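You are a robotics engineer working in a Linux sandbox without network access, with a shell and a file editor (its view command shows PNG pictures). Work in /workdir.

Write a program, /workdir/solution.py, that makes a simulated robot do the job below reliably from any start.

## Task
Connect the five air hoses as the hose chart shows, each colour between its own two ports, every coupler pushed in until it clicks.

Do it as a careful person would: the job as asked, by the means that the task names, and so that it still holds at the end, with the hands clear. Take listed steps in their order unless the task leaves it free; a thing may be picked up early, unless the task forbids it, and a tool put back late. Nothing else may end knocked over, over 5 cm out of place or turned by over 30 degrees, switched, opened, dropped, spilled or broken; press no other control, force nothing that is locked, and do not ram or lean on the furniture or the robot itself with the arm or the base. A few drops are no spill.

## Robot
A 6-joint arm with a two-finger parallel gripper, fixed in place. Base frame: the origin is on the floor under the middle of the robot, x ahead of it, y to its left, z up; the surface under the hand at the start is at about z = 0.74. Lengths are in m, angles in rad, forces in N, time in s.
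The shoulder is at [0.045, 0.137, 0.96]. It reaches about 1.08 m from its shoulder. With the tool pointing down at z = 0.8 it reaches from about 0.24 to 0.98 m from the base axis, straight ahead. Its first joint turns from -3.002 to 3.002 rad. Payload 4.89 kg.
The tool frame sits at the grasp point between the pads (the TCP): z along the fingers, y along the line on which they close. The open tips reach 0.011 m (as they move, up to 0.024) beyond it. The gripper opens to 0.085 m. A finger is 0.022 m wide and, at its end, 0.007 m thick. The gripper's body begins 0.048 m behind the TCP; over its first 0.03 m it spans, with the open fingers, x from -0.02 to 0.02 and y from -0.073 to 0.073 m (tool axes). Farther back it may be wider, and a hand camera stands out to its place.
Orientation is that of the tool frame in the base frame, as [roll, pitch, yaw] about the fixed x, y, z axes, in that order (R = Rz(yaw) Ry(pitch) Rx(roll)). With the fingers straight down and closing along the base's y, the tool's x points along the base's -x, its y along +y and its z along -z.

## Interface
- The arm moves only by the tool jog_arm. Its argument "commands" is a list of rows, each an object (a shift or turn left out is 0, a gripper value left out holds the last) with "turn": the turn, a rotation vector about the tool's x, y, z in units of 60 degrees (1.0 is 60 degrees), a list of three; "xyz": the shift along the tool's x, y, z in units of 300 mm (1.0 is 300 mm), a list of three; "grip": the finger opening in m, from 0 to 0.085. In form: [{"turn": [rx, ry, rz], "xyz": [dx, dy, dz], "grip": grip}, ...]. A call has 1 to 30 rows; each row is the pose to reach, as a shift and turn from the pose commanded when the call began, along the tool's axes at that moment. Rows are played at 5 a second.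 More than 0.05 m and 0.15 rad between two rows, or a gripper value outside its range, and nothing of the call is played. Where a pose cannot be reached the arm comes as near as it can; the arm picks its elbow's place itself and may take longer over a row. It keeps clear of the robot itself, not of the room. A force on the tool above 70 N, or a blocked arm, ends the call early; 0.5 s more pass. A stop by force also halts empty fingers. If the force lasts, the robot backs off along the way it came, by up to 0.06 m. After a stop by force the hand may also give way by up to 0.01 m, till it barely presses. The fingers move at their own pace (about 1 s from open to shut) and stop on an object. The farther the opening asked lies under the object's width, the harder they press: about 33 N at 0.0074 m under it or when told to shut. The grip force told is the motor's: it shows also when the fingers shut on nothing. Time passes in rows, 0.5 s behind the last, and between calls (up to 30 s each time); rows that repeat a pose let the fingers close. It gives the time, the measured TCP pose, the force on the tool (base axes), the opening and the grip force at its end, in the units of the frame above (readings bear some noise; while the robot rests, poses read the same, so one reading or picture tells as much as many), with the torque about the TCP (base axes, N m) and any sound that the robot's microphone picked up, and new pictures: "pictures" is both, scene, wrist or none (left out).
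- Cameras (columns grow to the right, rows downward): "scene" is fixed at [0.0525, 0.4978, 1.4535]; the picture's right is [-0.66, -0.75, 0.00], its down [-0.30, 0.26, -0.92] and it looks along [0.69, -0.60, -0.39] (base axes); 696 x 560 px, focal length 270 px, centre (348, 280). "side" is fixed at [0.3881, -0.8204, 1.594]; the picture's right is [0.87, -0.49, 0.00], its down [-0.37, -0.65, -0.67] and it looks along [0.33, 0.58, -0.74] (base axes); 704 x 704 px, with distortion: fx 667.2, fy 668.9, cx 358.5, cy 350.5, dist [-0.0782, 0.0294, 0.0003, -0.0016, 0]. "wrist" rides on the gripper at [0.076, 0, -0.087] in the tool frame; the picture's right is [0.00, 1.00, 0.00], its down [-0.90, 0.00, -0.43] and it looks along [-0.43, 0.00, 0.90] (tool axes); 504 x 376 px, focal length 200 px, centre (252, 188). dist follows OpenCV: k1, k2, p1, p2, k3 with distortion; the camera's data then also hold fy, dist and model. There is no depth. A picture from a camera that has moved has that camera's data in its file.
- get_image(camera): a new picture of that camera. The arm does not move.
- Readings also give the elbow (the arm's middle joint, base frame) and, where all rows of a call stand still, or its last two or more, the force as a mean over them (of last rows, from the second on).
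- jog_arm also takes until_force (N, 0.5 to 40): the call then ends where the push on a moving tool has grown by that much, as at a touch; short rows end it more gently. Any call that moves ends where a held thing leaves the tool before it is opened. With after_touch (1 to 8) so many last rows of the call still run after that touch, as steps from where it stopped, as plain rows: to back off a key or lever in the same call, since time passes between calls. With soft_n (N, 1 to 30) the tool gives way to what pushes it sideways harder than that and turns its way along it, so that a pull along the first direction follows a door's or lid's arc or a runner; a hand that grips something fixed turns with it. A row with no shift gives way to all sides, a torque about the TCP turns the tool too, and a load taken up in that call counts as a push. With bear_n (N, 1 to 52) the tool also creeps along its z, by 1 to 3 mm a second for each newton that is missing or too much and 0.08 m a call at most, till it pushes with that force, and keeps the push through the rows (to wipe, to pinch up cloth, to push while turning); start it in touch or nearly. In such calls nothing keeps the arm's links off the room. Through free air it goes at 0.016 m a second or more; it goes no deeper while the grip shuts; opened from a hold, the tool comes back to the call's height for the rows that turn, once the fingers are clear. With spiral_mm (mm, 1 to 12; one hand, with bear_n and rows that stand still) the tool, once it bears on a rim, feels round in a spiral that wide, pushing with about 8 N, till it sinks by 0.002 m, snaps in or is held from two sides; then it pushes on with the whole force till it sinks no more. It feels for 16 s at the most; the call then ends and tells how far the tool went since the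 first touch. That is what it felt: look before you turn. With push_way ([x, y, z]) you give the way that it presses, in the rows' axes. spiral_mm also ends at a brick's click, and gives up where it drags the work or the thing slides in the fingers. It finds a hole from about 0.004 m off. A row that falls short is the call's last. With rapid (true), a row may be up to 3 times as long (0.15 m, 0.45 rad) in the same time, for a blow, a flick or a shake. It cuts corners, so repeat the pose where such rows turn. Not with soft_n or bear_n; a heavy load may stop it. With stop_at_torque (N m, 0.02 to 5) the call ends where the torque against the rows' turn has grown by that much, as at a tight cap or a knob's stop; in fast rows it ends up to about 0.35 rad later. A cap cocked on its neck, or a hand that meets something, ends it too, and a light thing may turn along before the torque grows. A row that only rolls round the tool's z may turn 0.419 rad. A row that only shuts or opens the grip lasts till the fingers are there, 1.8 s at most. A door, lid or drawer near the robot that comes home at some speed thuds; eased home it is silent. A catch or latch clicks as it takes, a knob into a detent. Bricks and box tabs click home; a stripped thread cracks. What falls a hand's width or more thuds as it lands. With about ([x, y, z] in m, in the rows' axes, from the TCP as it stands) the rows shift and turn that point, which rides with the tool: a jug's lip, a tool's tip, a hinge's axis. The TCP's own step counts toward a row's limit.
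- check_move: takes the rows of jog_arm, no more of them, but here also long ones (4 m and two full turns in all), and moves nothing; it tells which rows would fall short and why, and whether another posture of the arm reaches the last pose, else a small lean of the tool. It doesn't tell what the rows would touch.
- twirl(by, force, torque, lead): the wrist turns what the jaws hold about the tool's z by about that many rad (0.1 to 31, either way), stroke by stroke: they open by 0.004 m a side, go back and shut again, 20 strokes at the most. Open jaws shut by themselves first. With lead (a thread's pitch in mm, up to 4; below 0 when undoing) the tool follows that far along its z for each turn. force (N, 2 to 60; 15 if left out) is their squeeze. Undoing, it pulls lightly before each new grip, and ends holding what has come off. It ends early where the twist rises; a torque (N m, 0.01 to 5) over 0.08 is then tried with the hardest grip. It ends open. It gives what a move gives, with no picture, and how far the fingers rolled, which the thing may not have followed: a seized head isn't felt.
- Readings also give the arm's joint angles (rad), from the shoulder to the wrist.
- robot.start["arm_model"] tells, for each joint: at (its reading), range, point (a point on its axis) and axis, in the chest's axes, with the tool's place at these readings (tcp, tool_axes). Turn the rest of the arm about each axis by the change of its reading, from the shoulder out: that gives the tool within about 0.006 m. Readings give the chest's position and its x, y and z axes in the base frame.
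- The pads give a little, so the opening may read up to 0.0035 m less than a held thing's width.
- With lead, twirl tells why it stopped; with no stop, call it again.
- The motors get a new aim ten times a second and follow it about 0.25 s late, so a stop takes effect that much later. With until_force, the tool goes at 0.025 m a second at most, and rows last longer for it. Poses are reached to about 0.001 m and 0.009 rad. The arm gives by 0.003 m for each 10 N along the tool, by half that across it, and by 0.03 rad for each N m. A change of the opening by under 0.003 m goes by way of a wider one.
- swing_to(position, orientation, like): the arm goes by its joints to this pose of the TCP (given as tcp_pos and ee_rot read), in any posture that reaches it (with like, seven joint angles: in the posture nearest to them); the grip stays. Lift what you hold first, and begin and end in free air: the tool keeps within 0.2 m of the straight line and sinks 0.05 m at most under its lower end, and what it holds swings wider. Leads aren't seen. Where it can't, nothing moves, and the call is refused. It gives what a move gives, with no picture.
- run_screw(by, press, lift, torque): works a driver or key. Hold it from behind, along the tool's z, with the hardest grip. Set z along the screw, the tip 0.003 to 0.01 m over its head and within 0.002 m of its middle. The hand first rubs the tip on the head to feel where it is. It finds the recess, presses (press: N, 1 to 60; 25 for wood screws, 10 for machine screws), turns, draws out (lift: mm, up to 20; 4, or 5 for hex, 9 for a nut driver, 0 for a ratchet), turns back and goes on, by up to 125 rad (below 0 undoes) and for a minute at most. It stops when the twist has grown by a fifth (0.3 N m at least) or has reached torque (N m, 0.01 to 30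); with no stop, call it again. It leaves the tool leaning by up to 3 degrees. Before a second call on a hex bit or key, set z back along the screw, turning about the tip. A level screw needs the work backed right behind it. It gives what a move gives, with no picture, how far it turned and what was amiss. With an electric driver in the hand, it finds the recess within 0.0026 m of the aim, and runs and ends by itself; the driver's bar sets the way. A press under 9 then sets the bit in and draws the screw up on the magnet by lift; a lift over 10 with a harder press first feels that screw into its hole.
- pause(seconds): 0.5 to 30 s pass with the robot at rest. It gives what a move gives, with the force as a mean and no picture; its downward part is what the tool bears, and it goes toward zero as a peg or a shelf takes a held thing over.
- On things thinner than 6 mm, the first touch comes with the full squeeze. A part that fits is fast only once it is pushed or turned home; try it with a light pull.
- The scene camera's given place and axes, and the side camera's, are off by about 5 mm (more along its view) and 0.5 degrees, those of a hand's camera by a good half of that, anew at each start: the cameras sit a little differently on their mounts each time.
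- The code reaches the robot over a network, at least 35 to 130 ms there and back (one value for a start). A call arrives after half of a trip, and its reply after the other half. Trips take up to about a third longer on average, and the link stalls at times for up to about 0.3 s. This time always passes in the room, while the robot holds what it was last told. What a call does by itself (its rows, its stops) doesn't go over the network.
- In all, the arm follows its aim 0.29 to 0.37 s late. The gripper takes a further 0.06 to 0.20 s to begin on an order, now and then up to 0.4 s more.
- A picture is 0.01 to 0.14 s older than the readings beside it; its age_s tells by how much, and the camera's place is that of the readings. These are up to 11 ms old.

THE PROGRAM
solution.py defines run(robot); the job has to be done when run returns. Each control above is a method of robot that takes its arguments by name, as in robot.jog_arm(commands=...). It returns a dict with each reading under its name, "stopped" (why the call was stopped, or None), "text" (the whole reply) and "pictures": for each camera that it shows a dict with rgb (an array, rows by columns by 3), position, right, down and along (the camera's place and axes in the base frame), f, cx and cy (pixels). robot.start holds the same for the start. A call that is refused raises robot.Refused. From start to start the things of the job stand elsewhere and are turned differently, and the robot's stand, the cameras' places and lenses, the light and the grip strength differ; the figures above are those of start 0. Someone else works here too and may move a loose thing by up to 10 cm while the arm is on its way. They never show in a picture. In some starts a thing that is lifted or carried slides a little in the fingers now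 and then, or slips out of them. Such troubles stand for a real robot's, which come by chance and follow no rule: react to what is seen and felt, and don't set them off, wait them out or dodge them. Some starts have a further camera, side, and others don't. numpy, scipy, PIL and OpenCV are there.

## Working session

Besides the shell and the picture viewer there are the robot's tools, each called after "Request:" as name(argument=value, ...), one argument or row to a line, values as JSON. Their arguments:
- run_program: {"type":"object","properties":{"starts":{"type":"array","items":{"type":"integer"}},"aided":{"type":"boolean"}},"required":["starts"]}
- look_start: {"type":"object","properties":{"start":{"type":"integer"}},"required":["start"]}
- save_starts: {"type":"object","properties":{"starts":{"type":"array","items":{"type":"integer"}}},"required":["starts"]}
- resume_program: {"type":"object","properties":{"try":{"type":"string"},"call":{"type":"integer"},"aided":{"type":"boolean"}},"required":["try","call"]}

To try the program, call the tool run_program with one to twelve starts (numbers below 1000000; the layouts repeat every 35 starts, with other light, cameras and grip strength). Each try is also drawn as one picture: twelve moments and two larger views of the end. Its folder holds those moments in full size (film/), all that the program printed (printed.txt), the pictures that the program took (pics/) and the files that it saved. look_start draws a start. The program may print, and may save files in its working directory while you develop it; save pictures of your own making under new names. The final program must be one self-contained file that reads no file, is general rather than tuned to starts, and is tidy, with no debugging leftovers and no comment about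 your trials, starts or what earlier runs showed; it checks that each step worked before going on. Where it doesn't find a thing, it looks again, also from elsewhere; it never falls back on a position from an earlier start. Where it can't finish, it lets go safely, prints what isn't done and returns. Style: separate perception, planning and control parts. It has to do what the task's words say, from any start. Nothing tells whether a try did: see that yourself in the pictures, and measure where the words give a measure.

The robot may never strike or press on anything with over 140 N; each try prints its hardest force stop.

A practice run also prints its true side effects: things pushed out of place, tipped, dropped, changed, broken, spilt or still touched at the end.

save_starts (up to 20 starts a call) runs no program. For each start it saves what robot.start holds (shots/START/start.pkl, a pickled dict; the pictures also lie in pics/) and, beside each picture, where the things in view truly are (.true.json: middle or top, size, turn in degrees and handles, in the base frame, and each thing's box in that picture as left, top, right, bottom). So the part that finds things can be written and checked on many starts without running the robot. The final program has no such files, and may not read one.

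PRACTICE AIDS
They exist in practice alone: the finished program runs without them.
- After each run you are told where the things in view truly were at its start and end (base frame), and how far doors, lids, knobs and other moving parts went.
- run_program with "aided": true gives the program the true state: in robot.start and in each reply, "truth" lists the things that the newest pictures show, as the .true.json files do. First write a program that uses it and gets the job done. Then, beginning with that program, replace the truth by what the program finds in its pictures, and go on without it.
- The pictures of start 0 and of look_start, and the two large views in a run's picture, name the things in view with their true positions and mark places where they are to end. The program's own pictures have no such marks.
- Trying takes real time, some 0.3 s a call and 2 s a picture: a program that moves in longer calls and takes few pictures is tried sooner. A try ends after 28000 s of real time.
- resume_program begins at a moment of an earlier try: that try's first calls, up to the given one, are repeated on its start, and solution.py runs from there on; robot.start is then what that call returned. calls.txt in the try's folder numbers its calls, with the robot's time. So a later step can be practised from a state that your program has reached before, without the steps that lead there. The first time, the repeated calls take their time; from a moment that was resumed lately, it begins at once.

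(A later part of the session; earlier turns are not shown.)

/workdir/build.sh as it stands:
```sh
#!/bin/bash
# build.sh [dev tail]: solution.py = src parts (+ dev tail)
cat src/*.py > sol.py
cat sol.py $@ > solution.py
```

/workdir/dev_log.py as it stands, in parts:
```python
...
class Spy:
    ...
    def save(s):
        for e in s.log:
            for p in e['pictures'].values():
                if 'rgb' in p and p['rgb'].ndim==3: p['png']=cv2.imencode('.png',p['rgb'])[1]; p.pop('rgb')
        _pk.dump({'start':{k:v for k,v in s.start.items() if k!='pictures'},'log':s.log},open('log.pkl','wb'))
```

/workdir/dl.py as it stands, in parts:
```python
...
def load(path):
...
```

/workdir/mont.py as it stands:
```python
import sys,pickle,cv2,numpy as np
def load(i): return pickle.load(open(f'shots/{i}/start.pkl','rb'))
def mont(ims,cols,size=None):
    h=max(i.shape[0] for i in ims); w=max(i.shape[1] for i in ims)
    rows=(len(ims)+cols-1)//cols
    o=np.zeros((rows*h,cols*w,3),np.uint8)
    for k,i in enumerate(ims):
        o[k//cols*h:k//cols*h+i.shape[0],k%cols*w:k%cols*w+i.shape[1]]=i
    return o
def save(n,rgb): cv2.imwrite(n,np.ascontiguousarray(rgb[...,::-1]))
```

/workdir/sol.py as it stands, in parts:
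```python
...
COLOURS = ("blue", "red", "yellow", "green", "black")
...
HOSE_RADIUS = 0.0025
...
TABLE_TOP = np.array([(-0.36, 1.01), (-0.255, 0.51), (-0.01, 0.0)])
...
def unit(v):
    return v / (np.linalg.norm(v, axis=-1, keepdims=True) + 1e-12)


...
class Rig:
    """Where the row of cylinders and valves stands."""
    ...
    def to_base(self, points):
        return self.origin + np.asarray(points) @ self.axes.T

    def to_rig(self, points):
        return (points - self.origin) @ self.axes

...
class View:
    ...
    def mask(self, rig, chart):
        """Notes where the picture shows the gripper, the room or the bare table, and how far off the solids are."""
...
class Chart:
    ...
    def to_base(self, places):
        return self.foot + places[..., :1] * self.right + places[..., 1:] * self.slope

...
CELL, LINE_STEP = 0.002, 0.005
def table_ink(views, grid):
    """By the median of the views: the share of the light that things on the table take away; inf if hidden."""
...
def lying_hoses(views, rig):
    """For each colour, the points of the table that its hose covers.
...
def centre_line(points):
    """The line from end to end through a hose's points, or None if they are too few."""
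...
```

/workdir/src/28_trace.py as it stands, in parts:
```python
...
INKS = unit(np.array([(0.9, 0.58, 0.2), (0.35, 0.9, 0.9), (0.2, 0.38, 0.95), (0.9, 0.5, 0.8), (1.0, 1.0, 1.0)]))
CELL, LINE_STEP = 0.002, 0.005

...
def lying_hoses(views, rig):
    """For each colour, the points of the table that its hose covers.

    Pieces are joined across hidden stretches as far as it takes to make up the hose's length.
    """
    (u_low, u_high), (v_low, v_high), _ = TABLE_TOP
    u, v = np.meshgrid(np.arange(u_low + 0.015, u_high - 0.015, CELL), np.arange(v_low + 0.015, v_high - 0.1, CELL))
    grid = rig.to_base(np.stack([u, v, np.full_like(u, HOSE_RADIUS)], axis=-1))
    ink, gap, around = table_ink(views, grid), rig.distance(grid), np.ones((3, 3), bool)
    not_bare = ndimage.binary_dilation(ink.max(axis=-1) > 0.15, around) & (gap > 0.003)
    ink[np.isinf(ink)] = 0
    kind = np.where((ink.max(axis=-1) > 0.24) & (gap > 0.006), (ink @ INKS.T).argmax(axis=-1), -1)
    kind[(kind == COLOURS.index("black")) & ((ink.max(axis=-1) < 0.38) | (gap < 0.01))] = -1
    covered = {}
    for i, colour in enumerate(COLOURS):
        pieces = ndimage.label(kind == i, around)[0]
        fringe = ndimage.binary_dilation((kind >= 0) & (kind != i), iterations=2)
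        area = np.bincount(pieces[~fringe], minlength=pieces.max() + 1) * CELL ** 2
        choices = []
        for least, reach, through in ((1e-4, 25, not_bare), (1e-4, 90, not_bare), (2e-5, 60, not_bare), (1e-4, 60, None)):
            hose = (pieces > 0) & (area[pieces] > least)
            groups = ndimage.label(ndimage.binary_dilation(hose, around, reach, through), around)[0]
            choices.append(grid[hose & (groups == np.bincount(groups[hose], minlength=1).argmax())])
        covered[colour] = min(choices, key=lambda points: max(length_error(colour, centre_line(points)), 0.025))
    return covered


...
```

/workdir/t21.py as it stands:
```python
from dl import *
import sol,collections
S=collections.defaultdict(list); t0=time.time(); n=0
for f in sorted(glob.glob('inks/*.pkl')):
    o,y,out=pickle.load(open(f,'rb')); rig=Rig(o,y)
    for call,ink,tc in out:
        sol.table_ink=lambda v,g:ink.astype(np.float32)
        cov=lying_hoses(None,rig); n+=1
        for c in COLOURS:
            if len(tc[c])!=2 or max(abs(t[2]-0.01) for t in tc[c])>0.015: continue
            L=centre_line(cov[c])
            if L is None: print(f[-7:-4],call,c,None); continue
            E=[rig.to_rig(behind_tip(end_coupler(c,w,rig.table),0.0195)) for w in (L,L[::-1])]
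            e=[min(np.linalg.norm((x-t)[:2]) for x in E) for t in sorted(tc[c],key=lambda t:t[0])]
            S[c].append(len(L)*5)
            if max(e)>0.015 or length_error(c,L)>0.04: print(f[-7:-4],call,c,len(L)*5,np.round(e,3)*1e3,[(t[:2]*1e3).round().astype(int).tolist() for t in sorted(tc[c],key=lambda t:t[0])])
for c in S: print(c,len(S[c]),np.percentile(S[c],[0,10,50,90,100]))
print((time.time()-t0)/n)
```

```bash
cd /workdir; cat > t22.py <<'E'
from dl import *
import sol
ims=[]
for a in sys.argv[1:]:
    s,call=a.split(':'); f=sorted(glob.glob(f'inks/*start{s}.pkl'))[-1]
    o,y,out=pickle.load(open(f,'rb')); rig=Rig(o,y); ink=[x for x in out if x[0]==int(call)][0][1].astype(np.float32)
    sol.table_ink=lambda v,g:ink.copy(); cov=lying_hoses(None,rig)
    im=(np.where(np.isinf(ink),0.5,1-ink).clip(0,1)*255).astype(np.uint8); im=cv2.resize(im,None,fx=3,fy=3,interpolation=cv2.INTER_NEAREST); im2=im.copy()
    P=lambda p:((rig.to_rig(p)[:,:2]-[-0.345,-0.24])/CELL*3+1).astype(np.int32)
    for c,k in zip(COLOURS,[(0,100,255),(255,0,0),(255,200,0),(0,200,0),(0,0,0)]):
        for q in P(cov[c]): cv2.circle(im2,q.tolist(),1,k,-1)
        L=centre_line(cov[c])
        if L is not None: cv2.polylines(im2,[P(L)],False,(255,0,255),1)
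    ims+=[np.ascontiguousarray(i[150:650,:1000][::-1]) for i in (im,im2)]
save('v/a.png',mont(ims,2))
E
python3 t22.py 147:140 173:308 142:140
```

```text
(no output)
```

View /workdir/v/a.png

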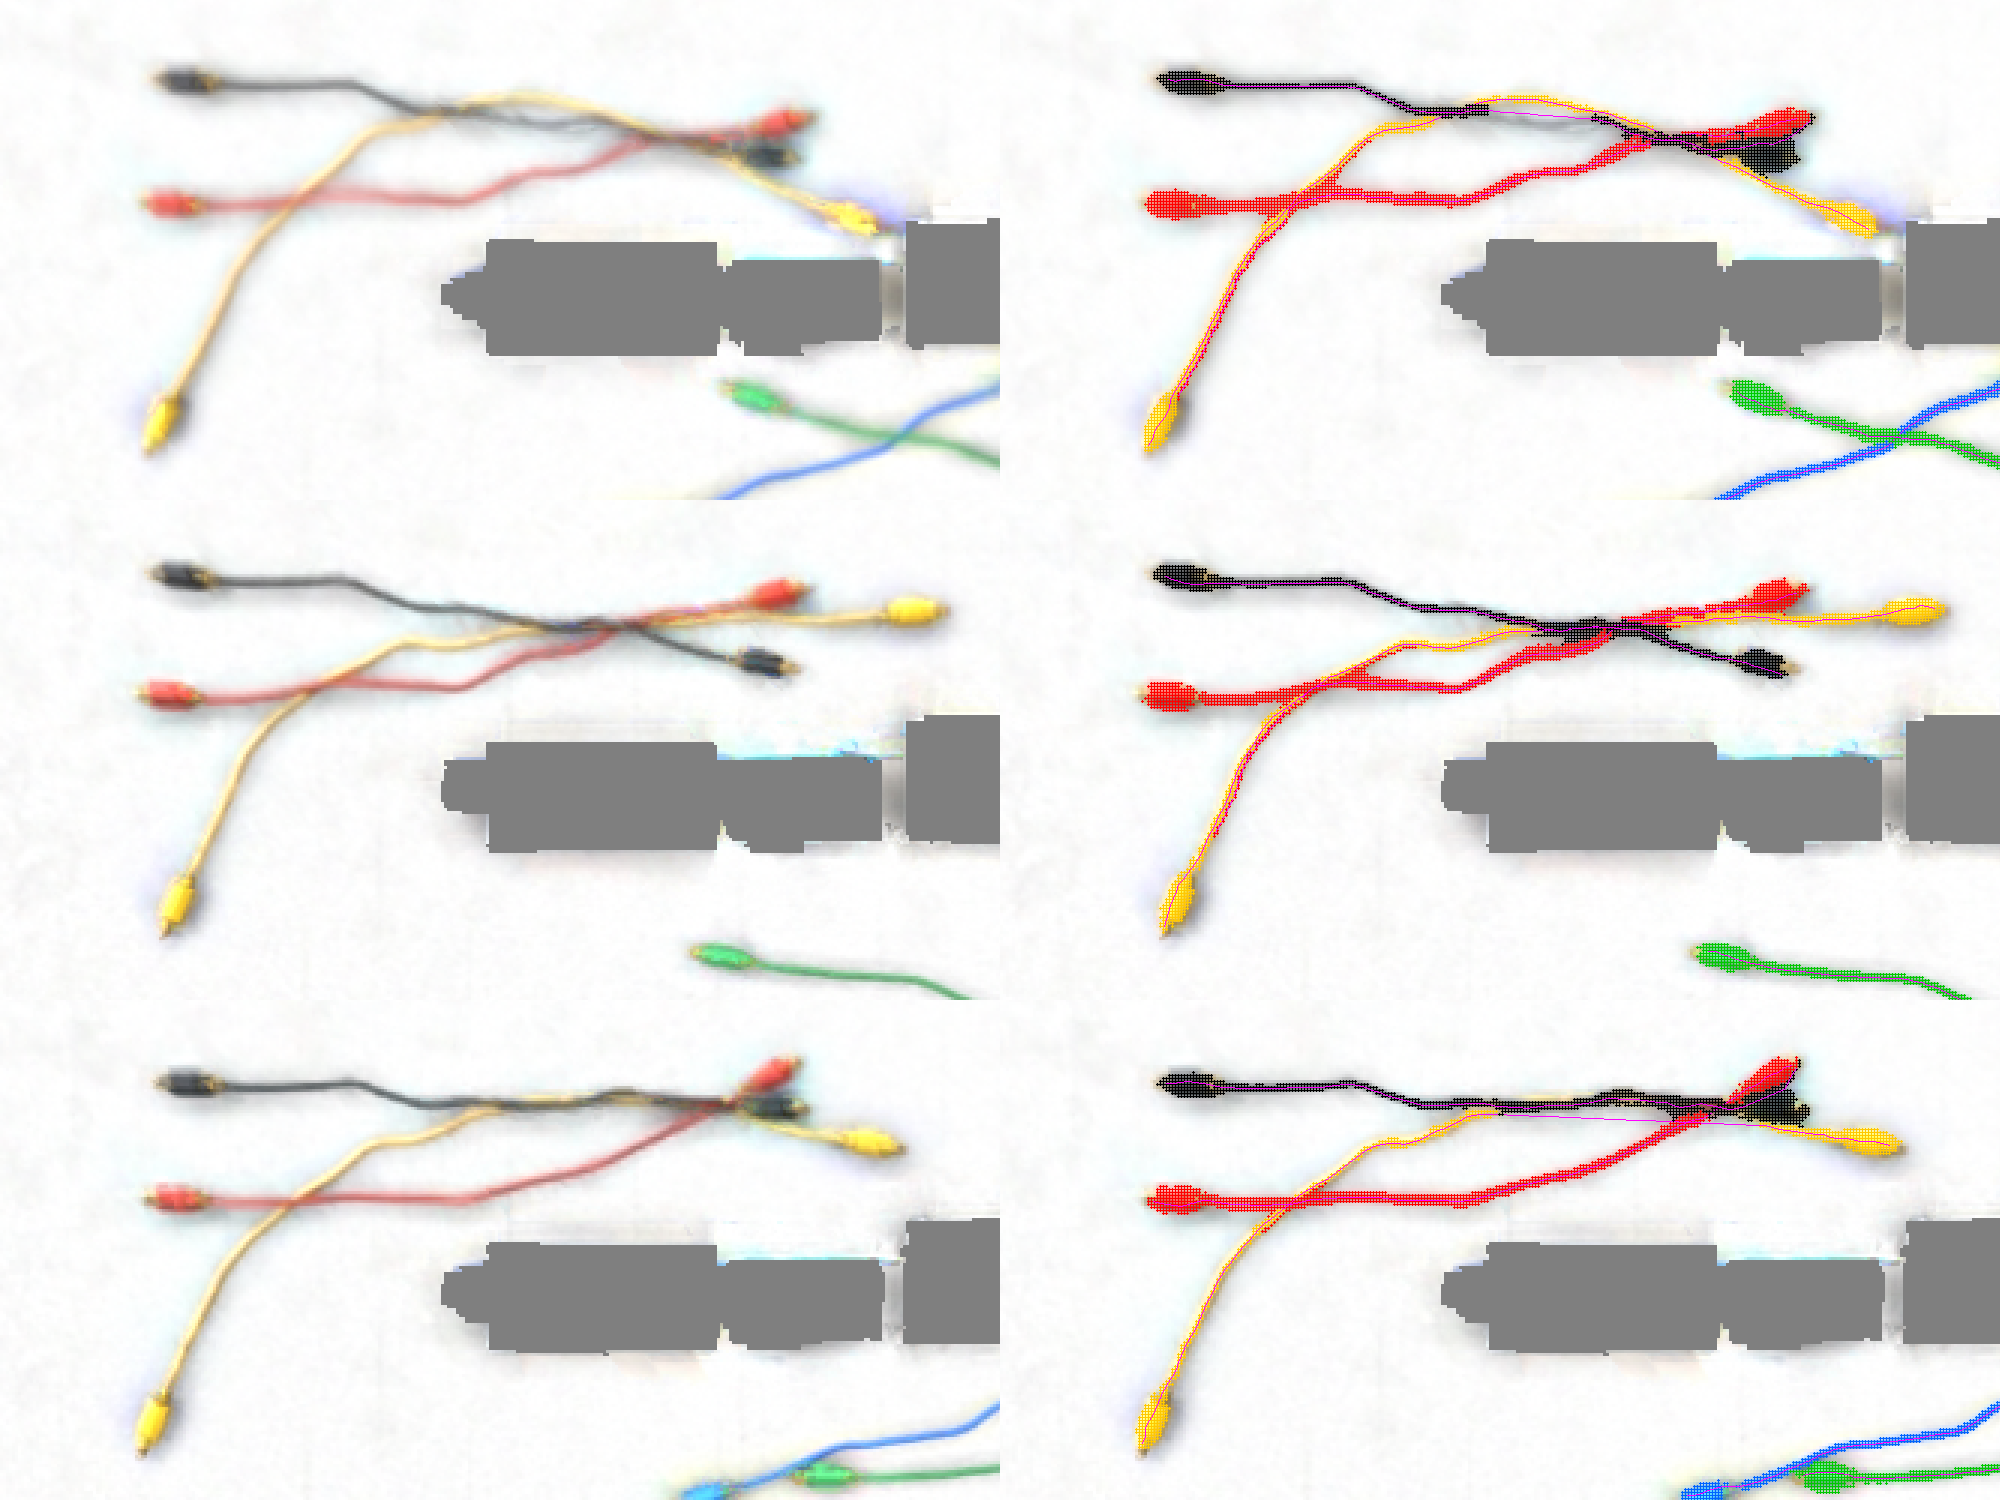

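```bash
cd /workdir; python3 - <<'E'
p='src/28_trace.py'; s=open(p).read()
s=s.replace('''    kind = np.where((ink.max(axis=-1) > 0.24) & (gap > 0.006), (ink @ INKS.T).argmax(axis=-1), -1)
    kind[(kind == COLOURS.index("black")) & ((ink.max(axis=-1) < 0.38) | (gap < 0.01))] = -1
''','''    kind, black = (ink @ HUES.T).argmax(axis=-1), (ink @ INKS.T).argmax(axis=-1) == COLOURS.index("black")
    kind[black] = COLOURS.index("black")
    kind[(ink.max(axis=-1) < np.where(black, 0.38, 0.24)) | (gap < np.where(black, 0.01, 0.006))] = -1
''')
s=s.replace('''CELL, LINE_STEP''','''HUES = unit(INKS[:-1] - INKS[:-1].mean(axis=1, keepdims=True))
CELL, LINE_STEP''',1)
s=s.replace('''        pieces = ndimage.label(kind == i, around)[0]
        fringe = ndimage.binary_dilation((kind >= 0) & (kind != i), iterations=2)
        area = np.bincount(pieces[~fringe], minlength=pieces.max() + 1) * CELL ** 2
''','''        core = (kind == i) & ~ndimage.binary_dilation((kind >= 0) & (kind != i), iterations=2)
        pieces = ndimage.label(ndimage.binary_dilation(core, around, 5, kind == i), around)[0]
        area = np.bincount(pieces[core], minlength=pieces.max() + 1) * CELL ** 2
''')
open(p,'w').write(s)
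E
./build.sh; python3 t21.py | grep -v "^145\|^150"; cat t11.py | head -40
```

```text
142 460 black 440 [ 3. 20.] [[-224, 136], [173, 117]]
147 242 black 435 [ 3. 16.] [[-222, 138], [171, 88]]
164 523 black 350 [76.  6.] [[-401, -87], [-9, -133]]
164 554 black 360 [73.  3.] [[-401, -87], [-9, -133]]
blue 65 [325. 330. 330. 335. 335.]
red 95 [345. 445. 455. 455. 460.]
yellow 108 [610. 625. 630. 635. 635.]
green 78 [390. 395. 395. 400. 405.]
black 97 [270. 425. 435. 440. 450.]
1.2894017029616793
from dl import *
O=pickle.load(open('surv.pkl','rb')); ims=[]; E={c:[] for c in COLOURS}; out={}
for r in list(O):
    e=O.pop(r); rig,ch,S=e['rig'],e['chart'],e['views']; S=S[:3]+S[6:]
    for v in S: v.mask(rig,ch)
    t=time.time(); cov=lying_hoses(S,rig); lines={c:centre_line(cov[c]) for c in COLOURS}; t=time.time()-t
    out[r]=dict(rig=rig,chart=ch,cov=cov,lines=lines,start=e['start'],T=e['T'])
    im=np.full((200,375,3),255,np.uint8)
    for c,k in zip(COLOURS,((0,120,255),(255,0,0),(230,180,0),(0,180,0),(0,0,0))):
        f=lambda p:np.c_[(rig.to_rig(p)[:,0]+.2)*350,(.33-rig.to_rig(p)[:,1])*350].astype(np.int32).clip(0,[374,199])
        px=f(cov[c]); im[px[:,1],px[:,0]]=k
        L=lines[c]
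        if L is None: print(r,c,'NONE'); continue
        for q in f(L[[0,-1]]): cv2.circle(im,q.tolist(),7,k)
        T=true_couplers(e['T'],c)
        for l in (L,L[::-1]):
            g=end_coupler(c,l,rig.table); tc=min(T,key=lambda t:apart(t,g)); d=g.tip-tc.tip
            x=[d@tc.axis*1e3,np.cross(tc.axis,behind_tip(g,GRIP_AT)-behind_tip(tc,GRIP_AT))[2]*1e3,np.degrees(np.arccos(g.axis@tc.axis)),(len(L)*LINE_STEP-HOSE_LENGTH[c])*1e3]; E[c].append(x)
            if abs(x[0])>10 or abs(x[1])>8 or x[2]>16: print(r,c,np.round(x))
        m=ch.distance(L).min()
        if m<.015: print(r,c,'chart',round(m,3))
    cv2.putText(im,r,(2,12),0,.45,(255,0,255)); ims.append(im)
print(t)
for c in E: print(c,np.median(E[c],0).round(1),np.std(E[c],0).round(1))
pickle.dump(out,open('lines.pkl','wb'))
save('v/a.png',mont(ims,4))
```

```bash
cd /workdir; python3 t11.py; python3 mo.py 164:523 145:102 145:169 150:103
```

```text
start110 black chart -0.022
start115 red [12.  1.  3. 90.]
start115 red chart -0.006
start115 yellow chart 0.008
start115 green [-11.   2.   7.  75.]
start120 black chart -0.014
start135 black [-136.   11.   33.  -55.]
start13 black chart 0.011
start4 yellow [-120.  -54.   89.   50.]
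2.420872211456299
blue [-5.  -0.2  4.1 70. ] [2.2 2.  3.1 2. ]
red [-0.5 -0.5  3.1 85. ] [3.5 3.2 3.2 3.8]
yellow [ 0.2 -0.3  2.8 95. ] [19.   8.9 13.6  9.9]
green [-3.3 -1.8  5.2 75. ] [2.6 2.1 2.8 1.9]
black [ 1.   0.3  2.6 85. ] [21.7  2.9  5.2 30.5]
```

View /workdir/v/a.png

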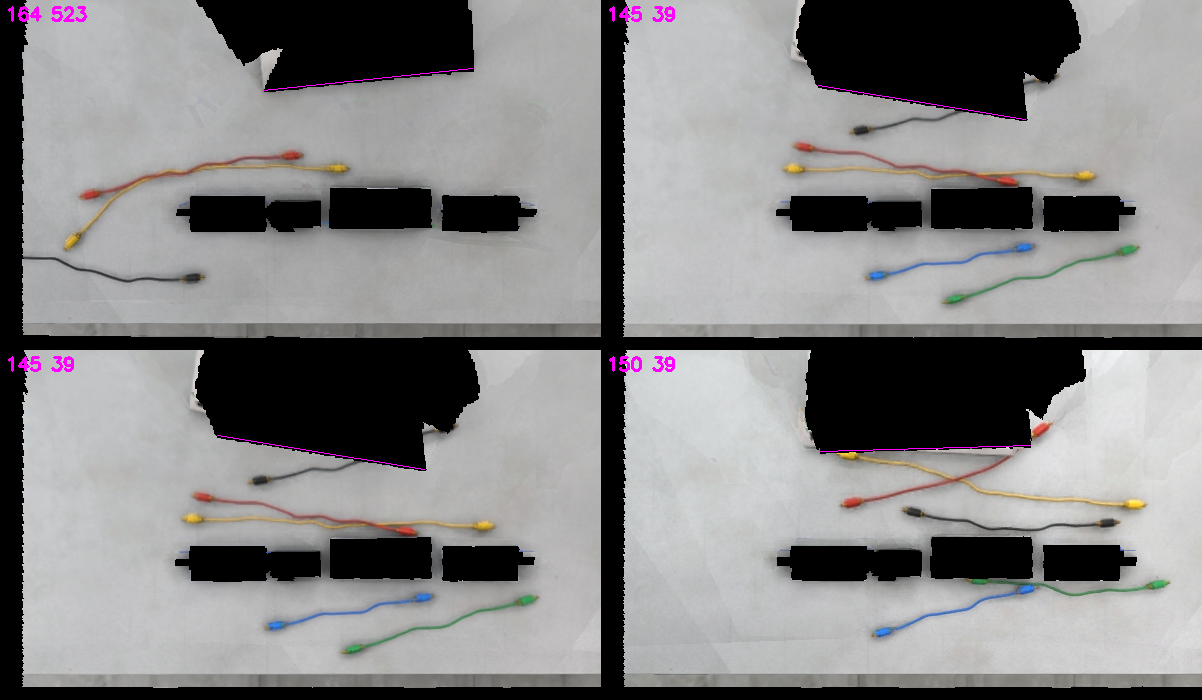

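```bash
cd /workdir; cat > t23.py <<'E'
from dl import *
O=pickle.load(open('surv.pkl','rb'))
for r in O:
    e=O[r]; rig,ch,S=e['rig'],e['chart'],e['views']; S=S[:3]+S[6:]
    for v in S: v.mask(rig,ch)
    (u_low, u_high), (v_low, v_high), _ = TABLE_TOP
    u, v = np.meshgrid(np.arange(u_low + 0.015, u_high - 0.015, CELL), np.arange(v_low + 0.015, v_high - 0.1, CELL))
    grid = rig.to_base(np.stack([u, v, np.full_like(u, HOSE_RADIUS)], axis=-1))
    tc={c:[rig.to_rig(np.array(t['centre'])) for t in e['T'] if t['name']==c+' coupler'] for c in COLOURS}
    pickle.dump((rig.origin,rig.yaw,[(0,table_ink(S,grid).astype(np.float16),tc)]),open(f'inks/000_{r}.pkl','wb'))
    O[r]=None
E
python3 t23.py; sed -i 's/i\[150:650,:1000\]/i[:800,int(os.environ.get("X0",0)):][:,:1000]/' t22.py
```

```text
(no output)
```

```bash
cd /workdir; X0=450 python3 t22.py 135:0 4:0; python3 -c "
from PIL import Image
i=Image.open('v/a.png'); i.resize((i.width*2//3,i.height*2//3)).save('v/a.png')"
```

```text
(no output)
```

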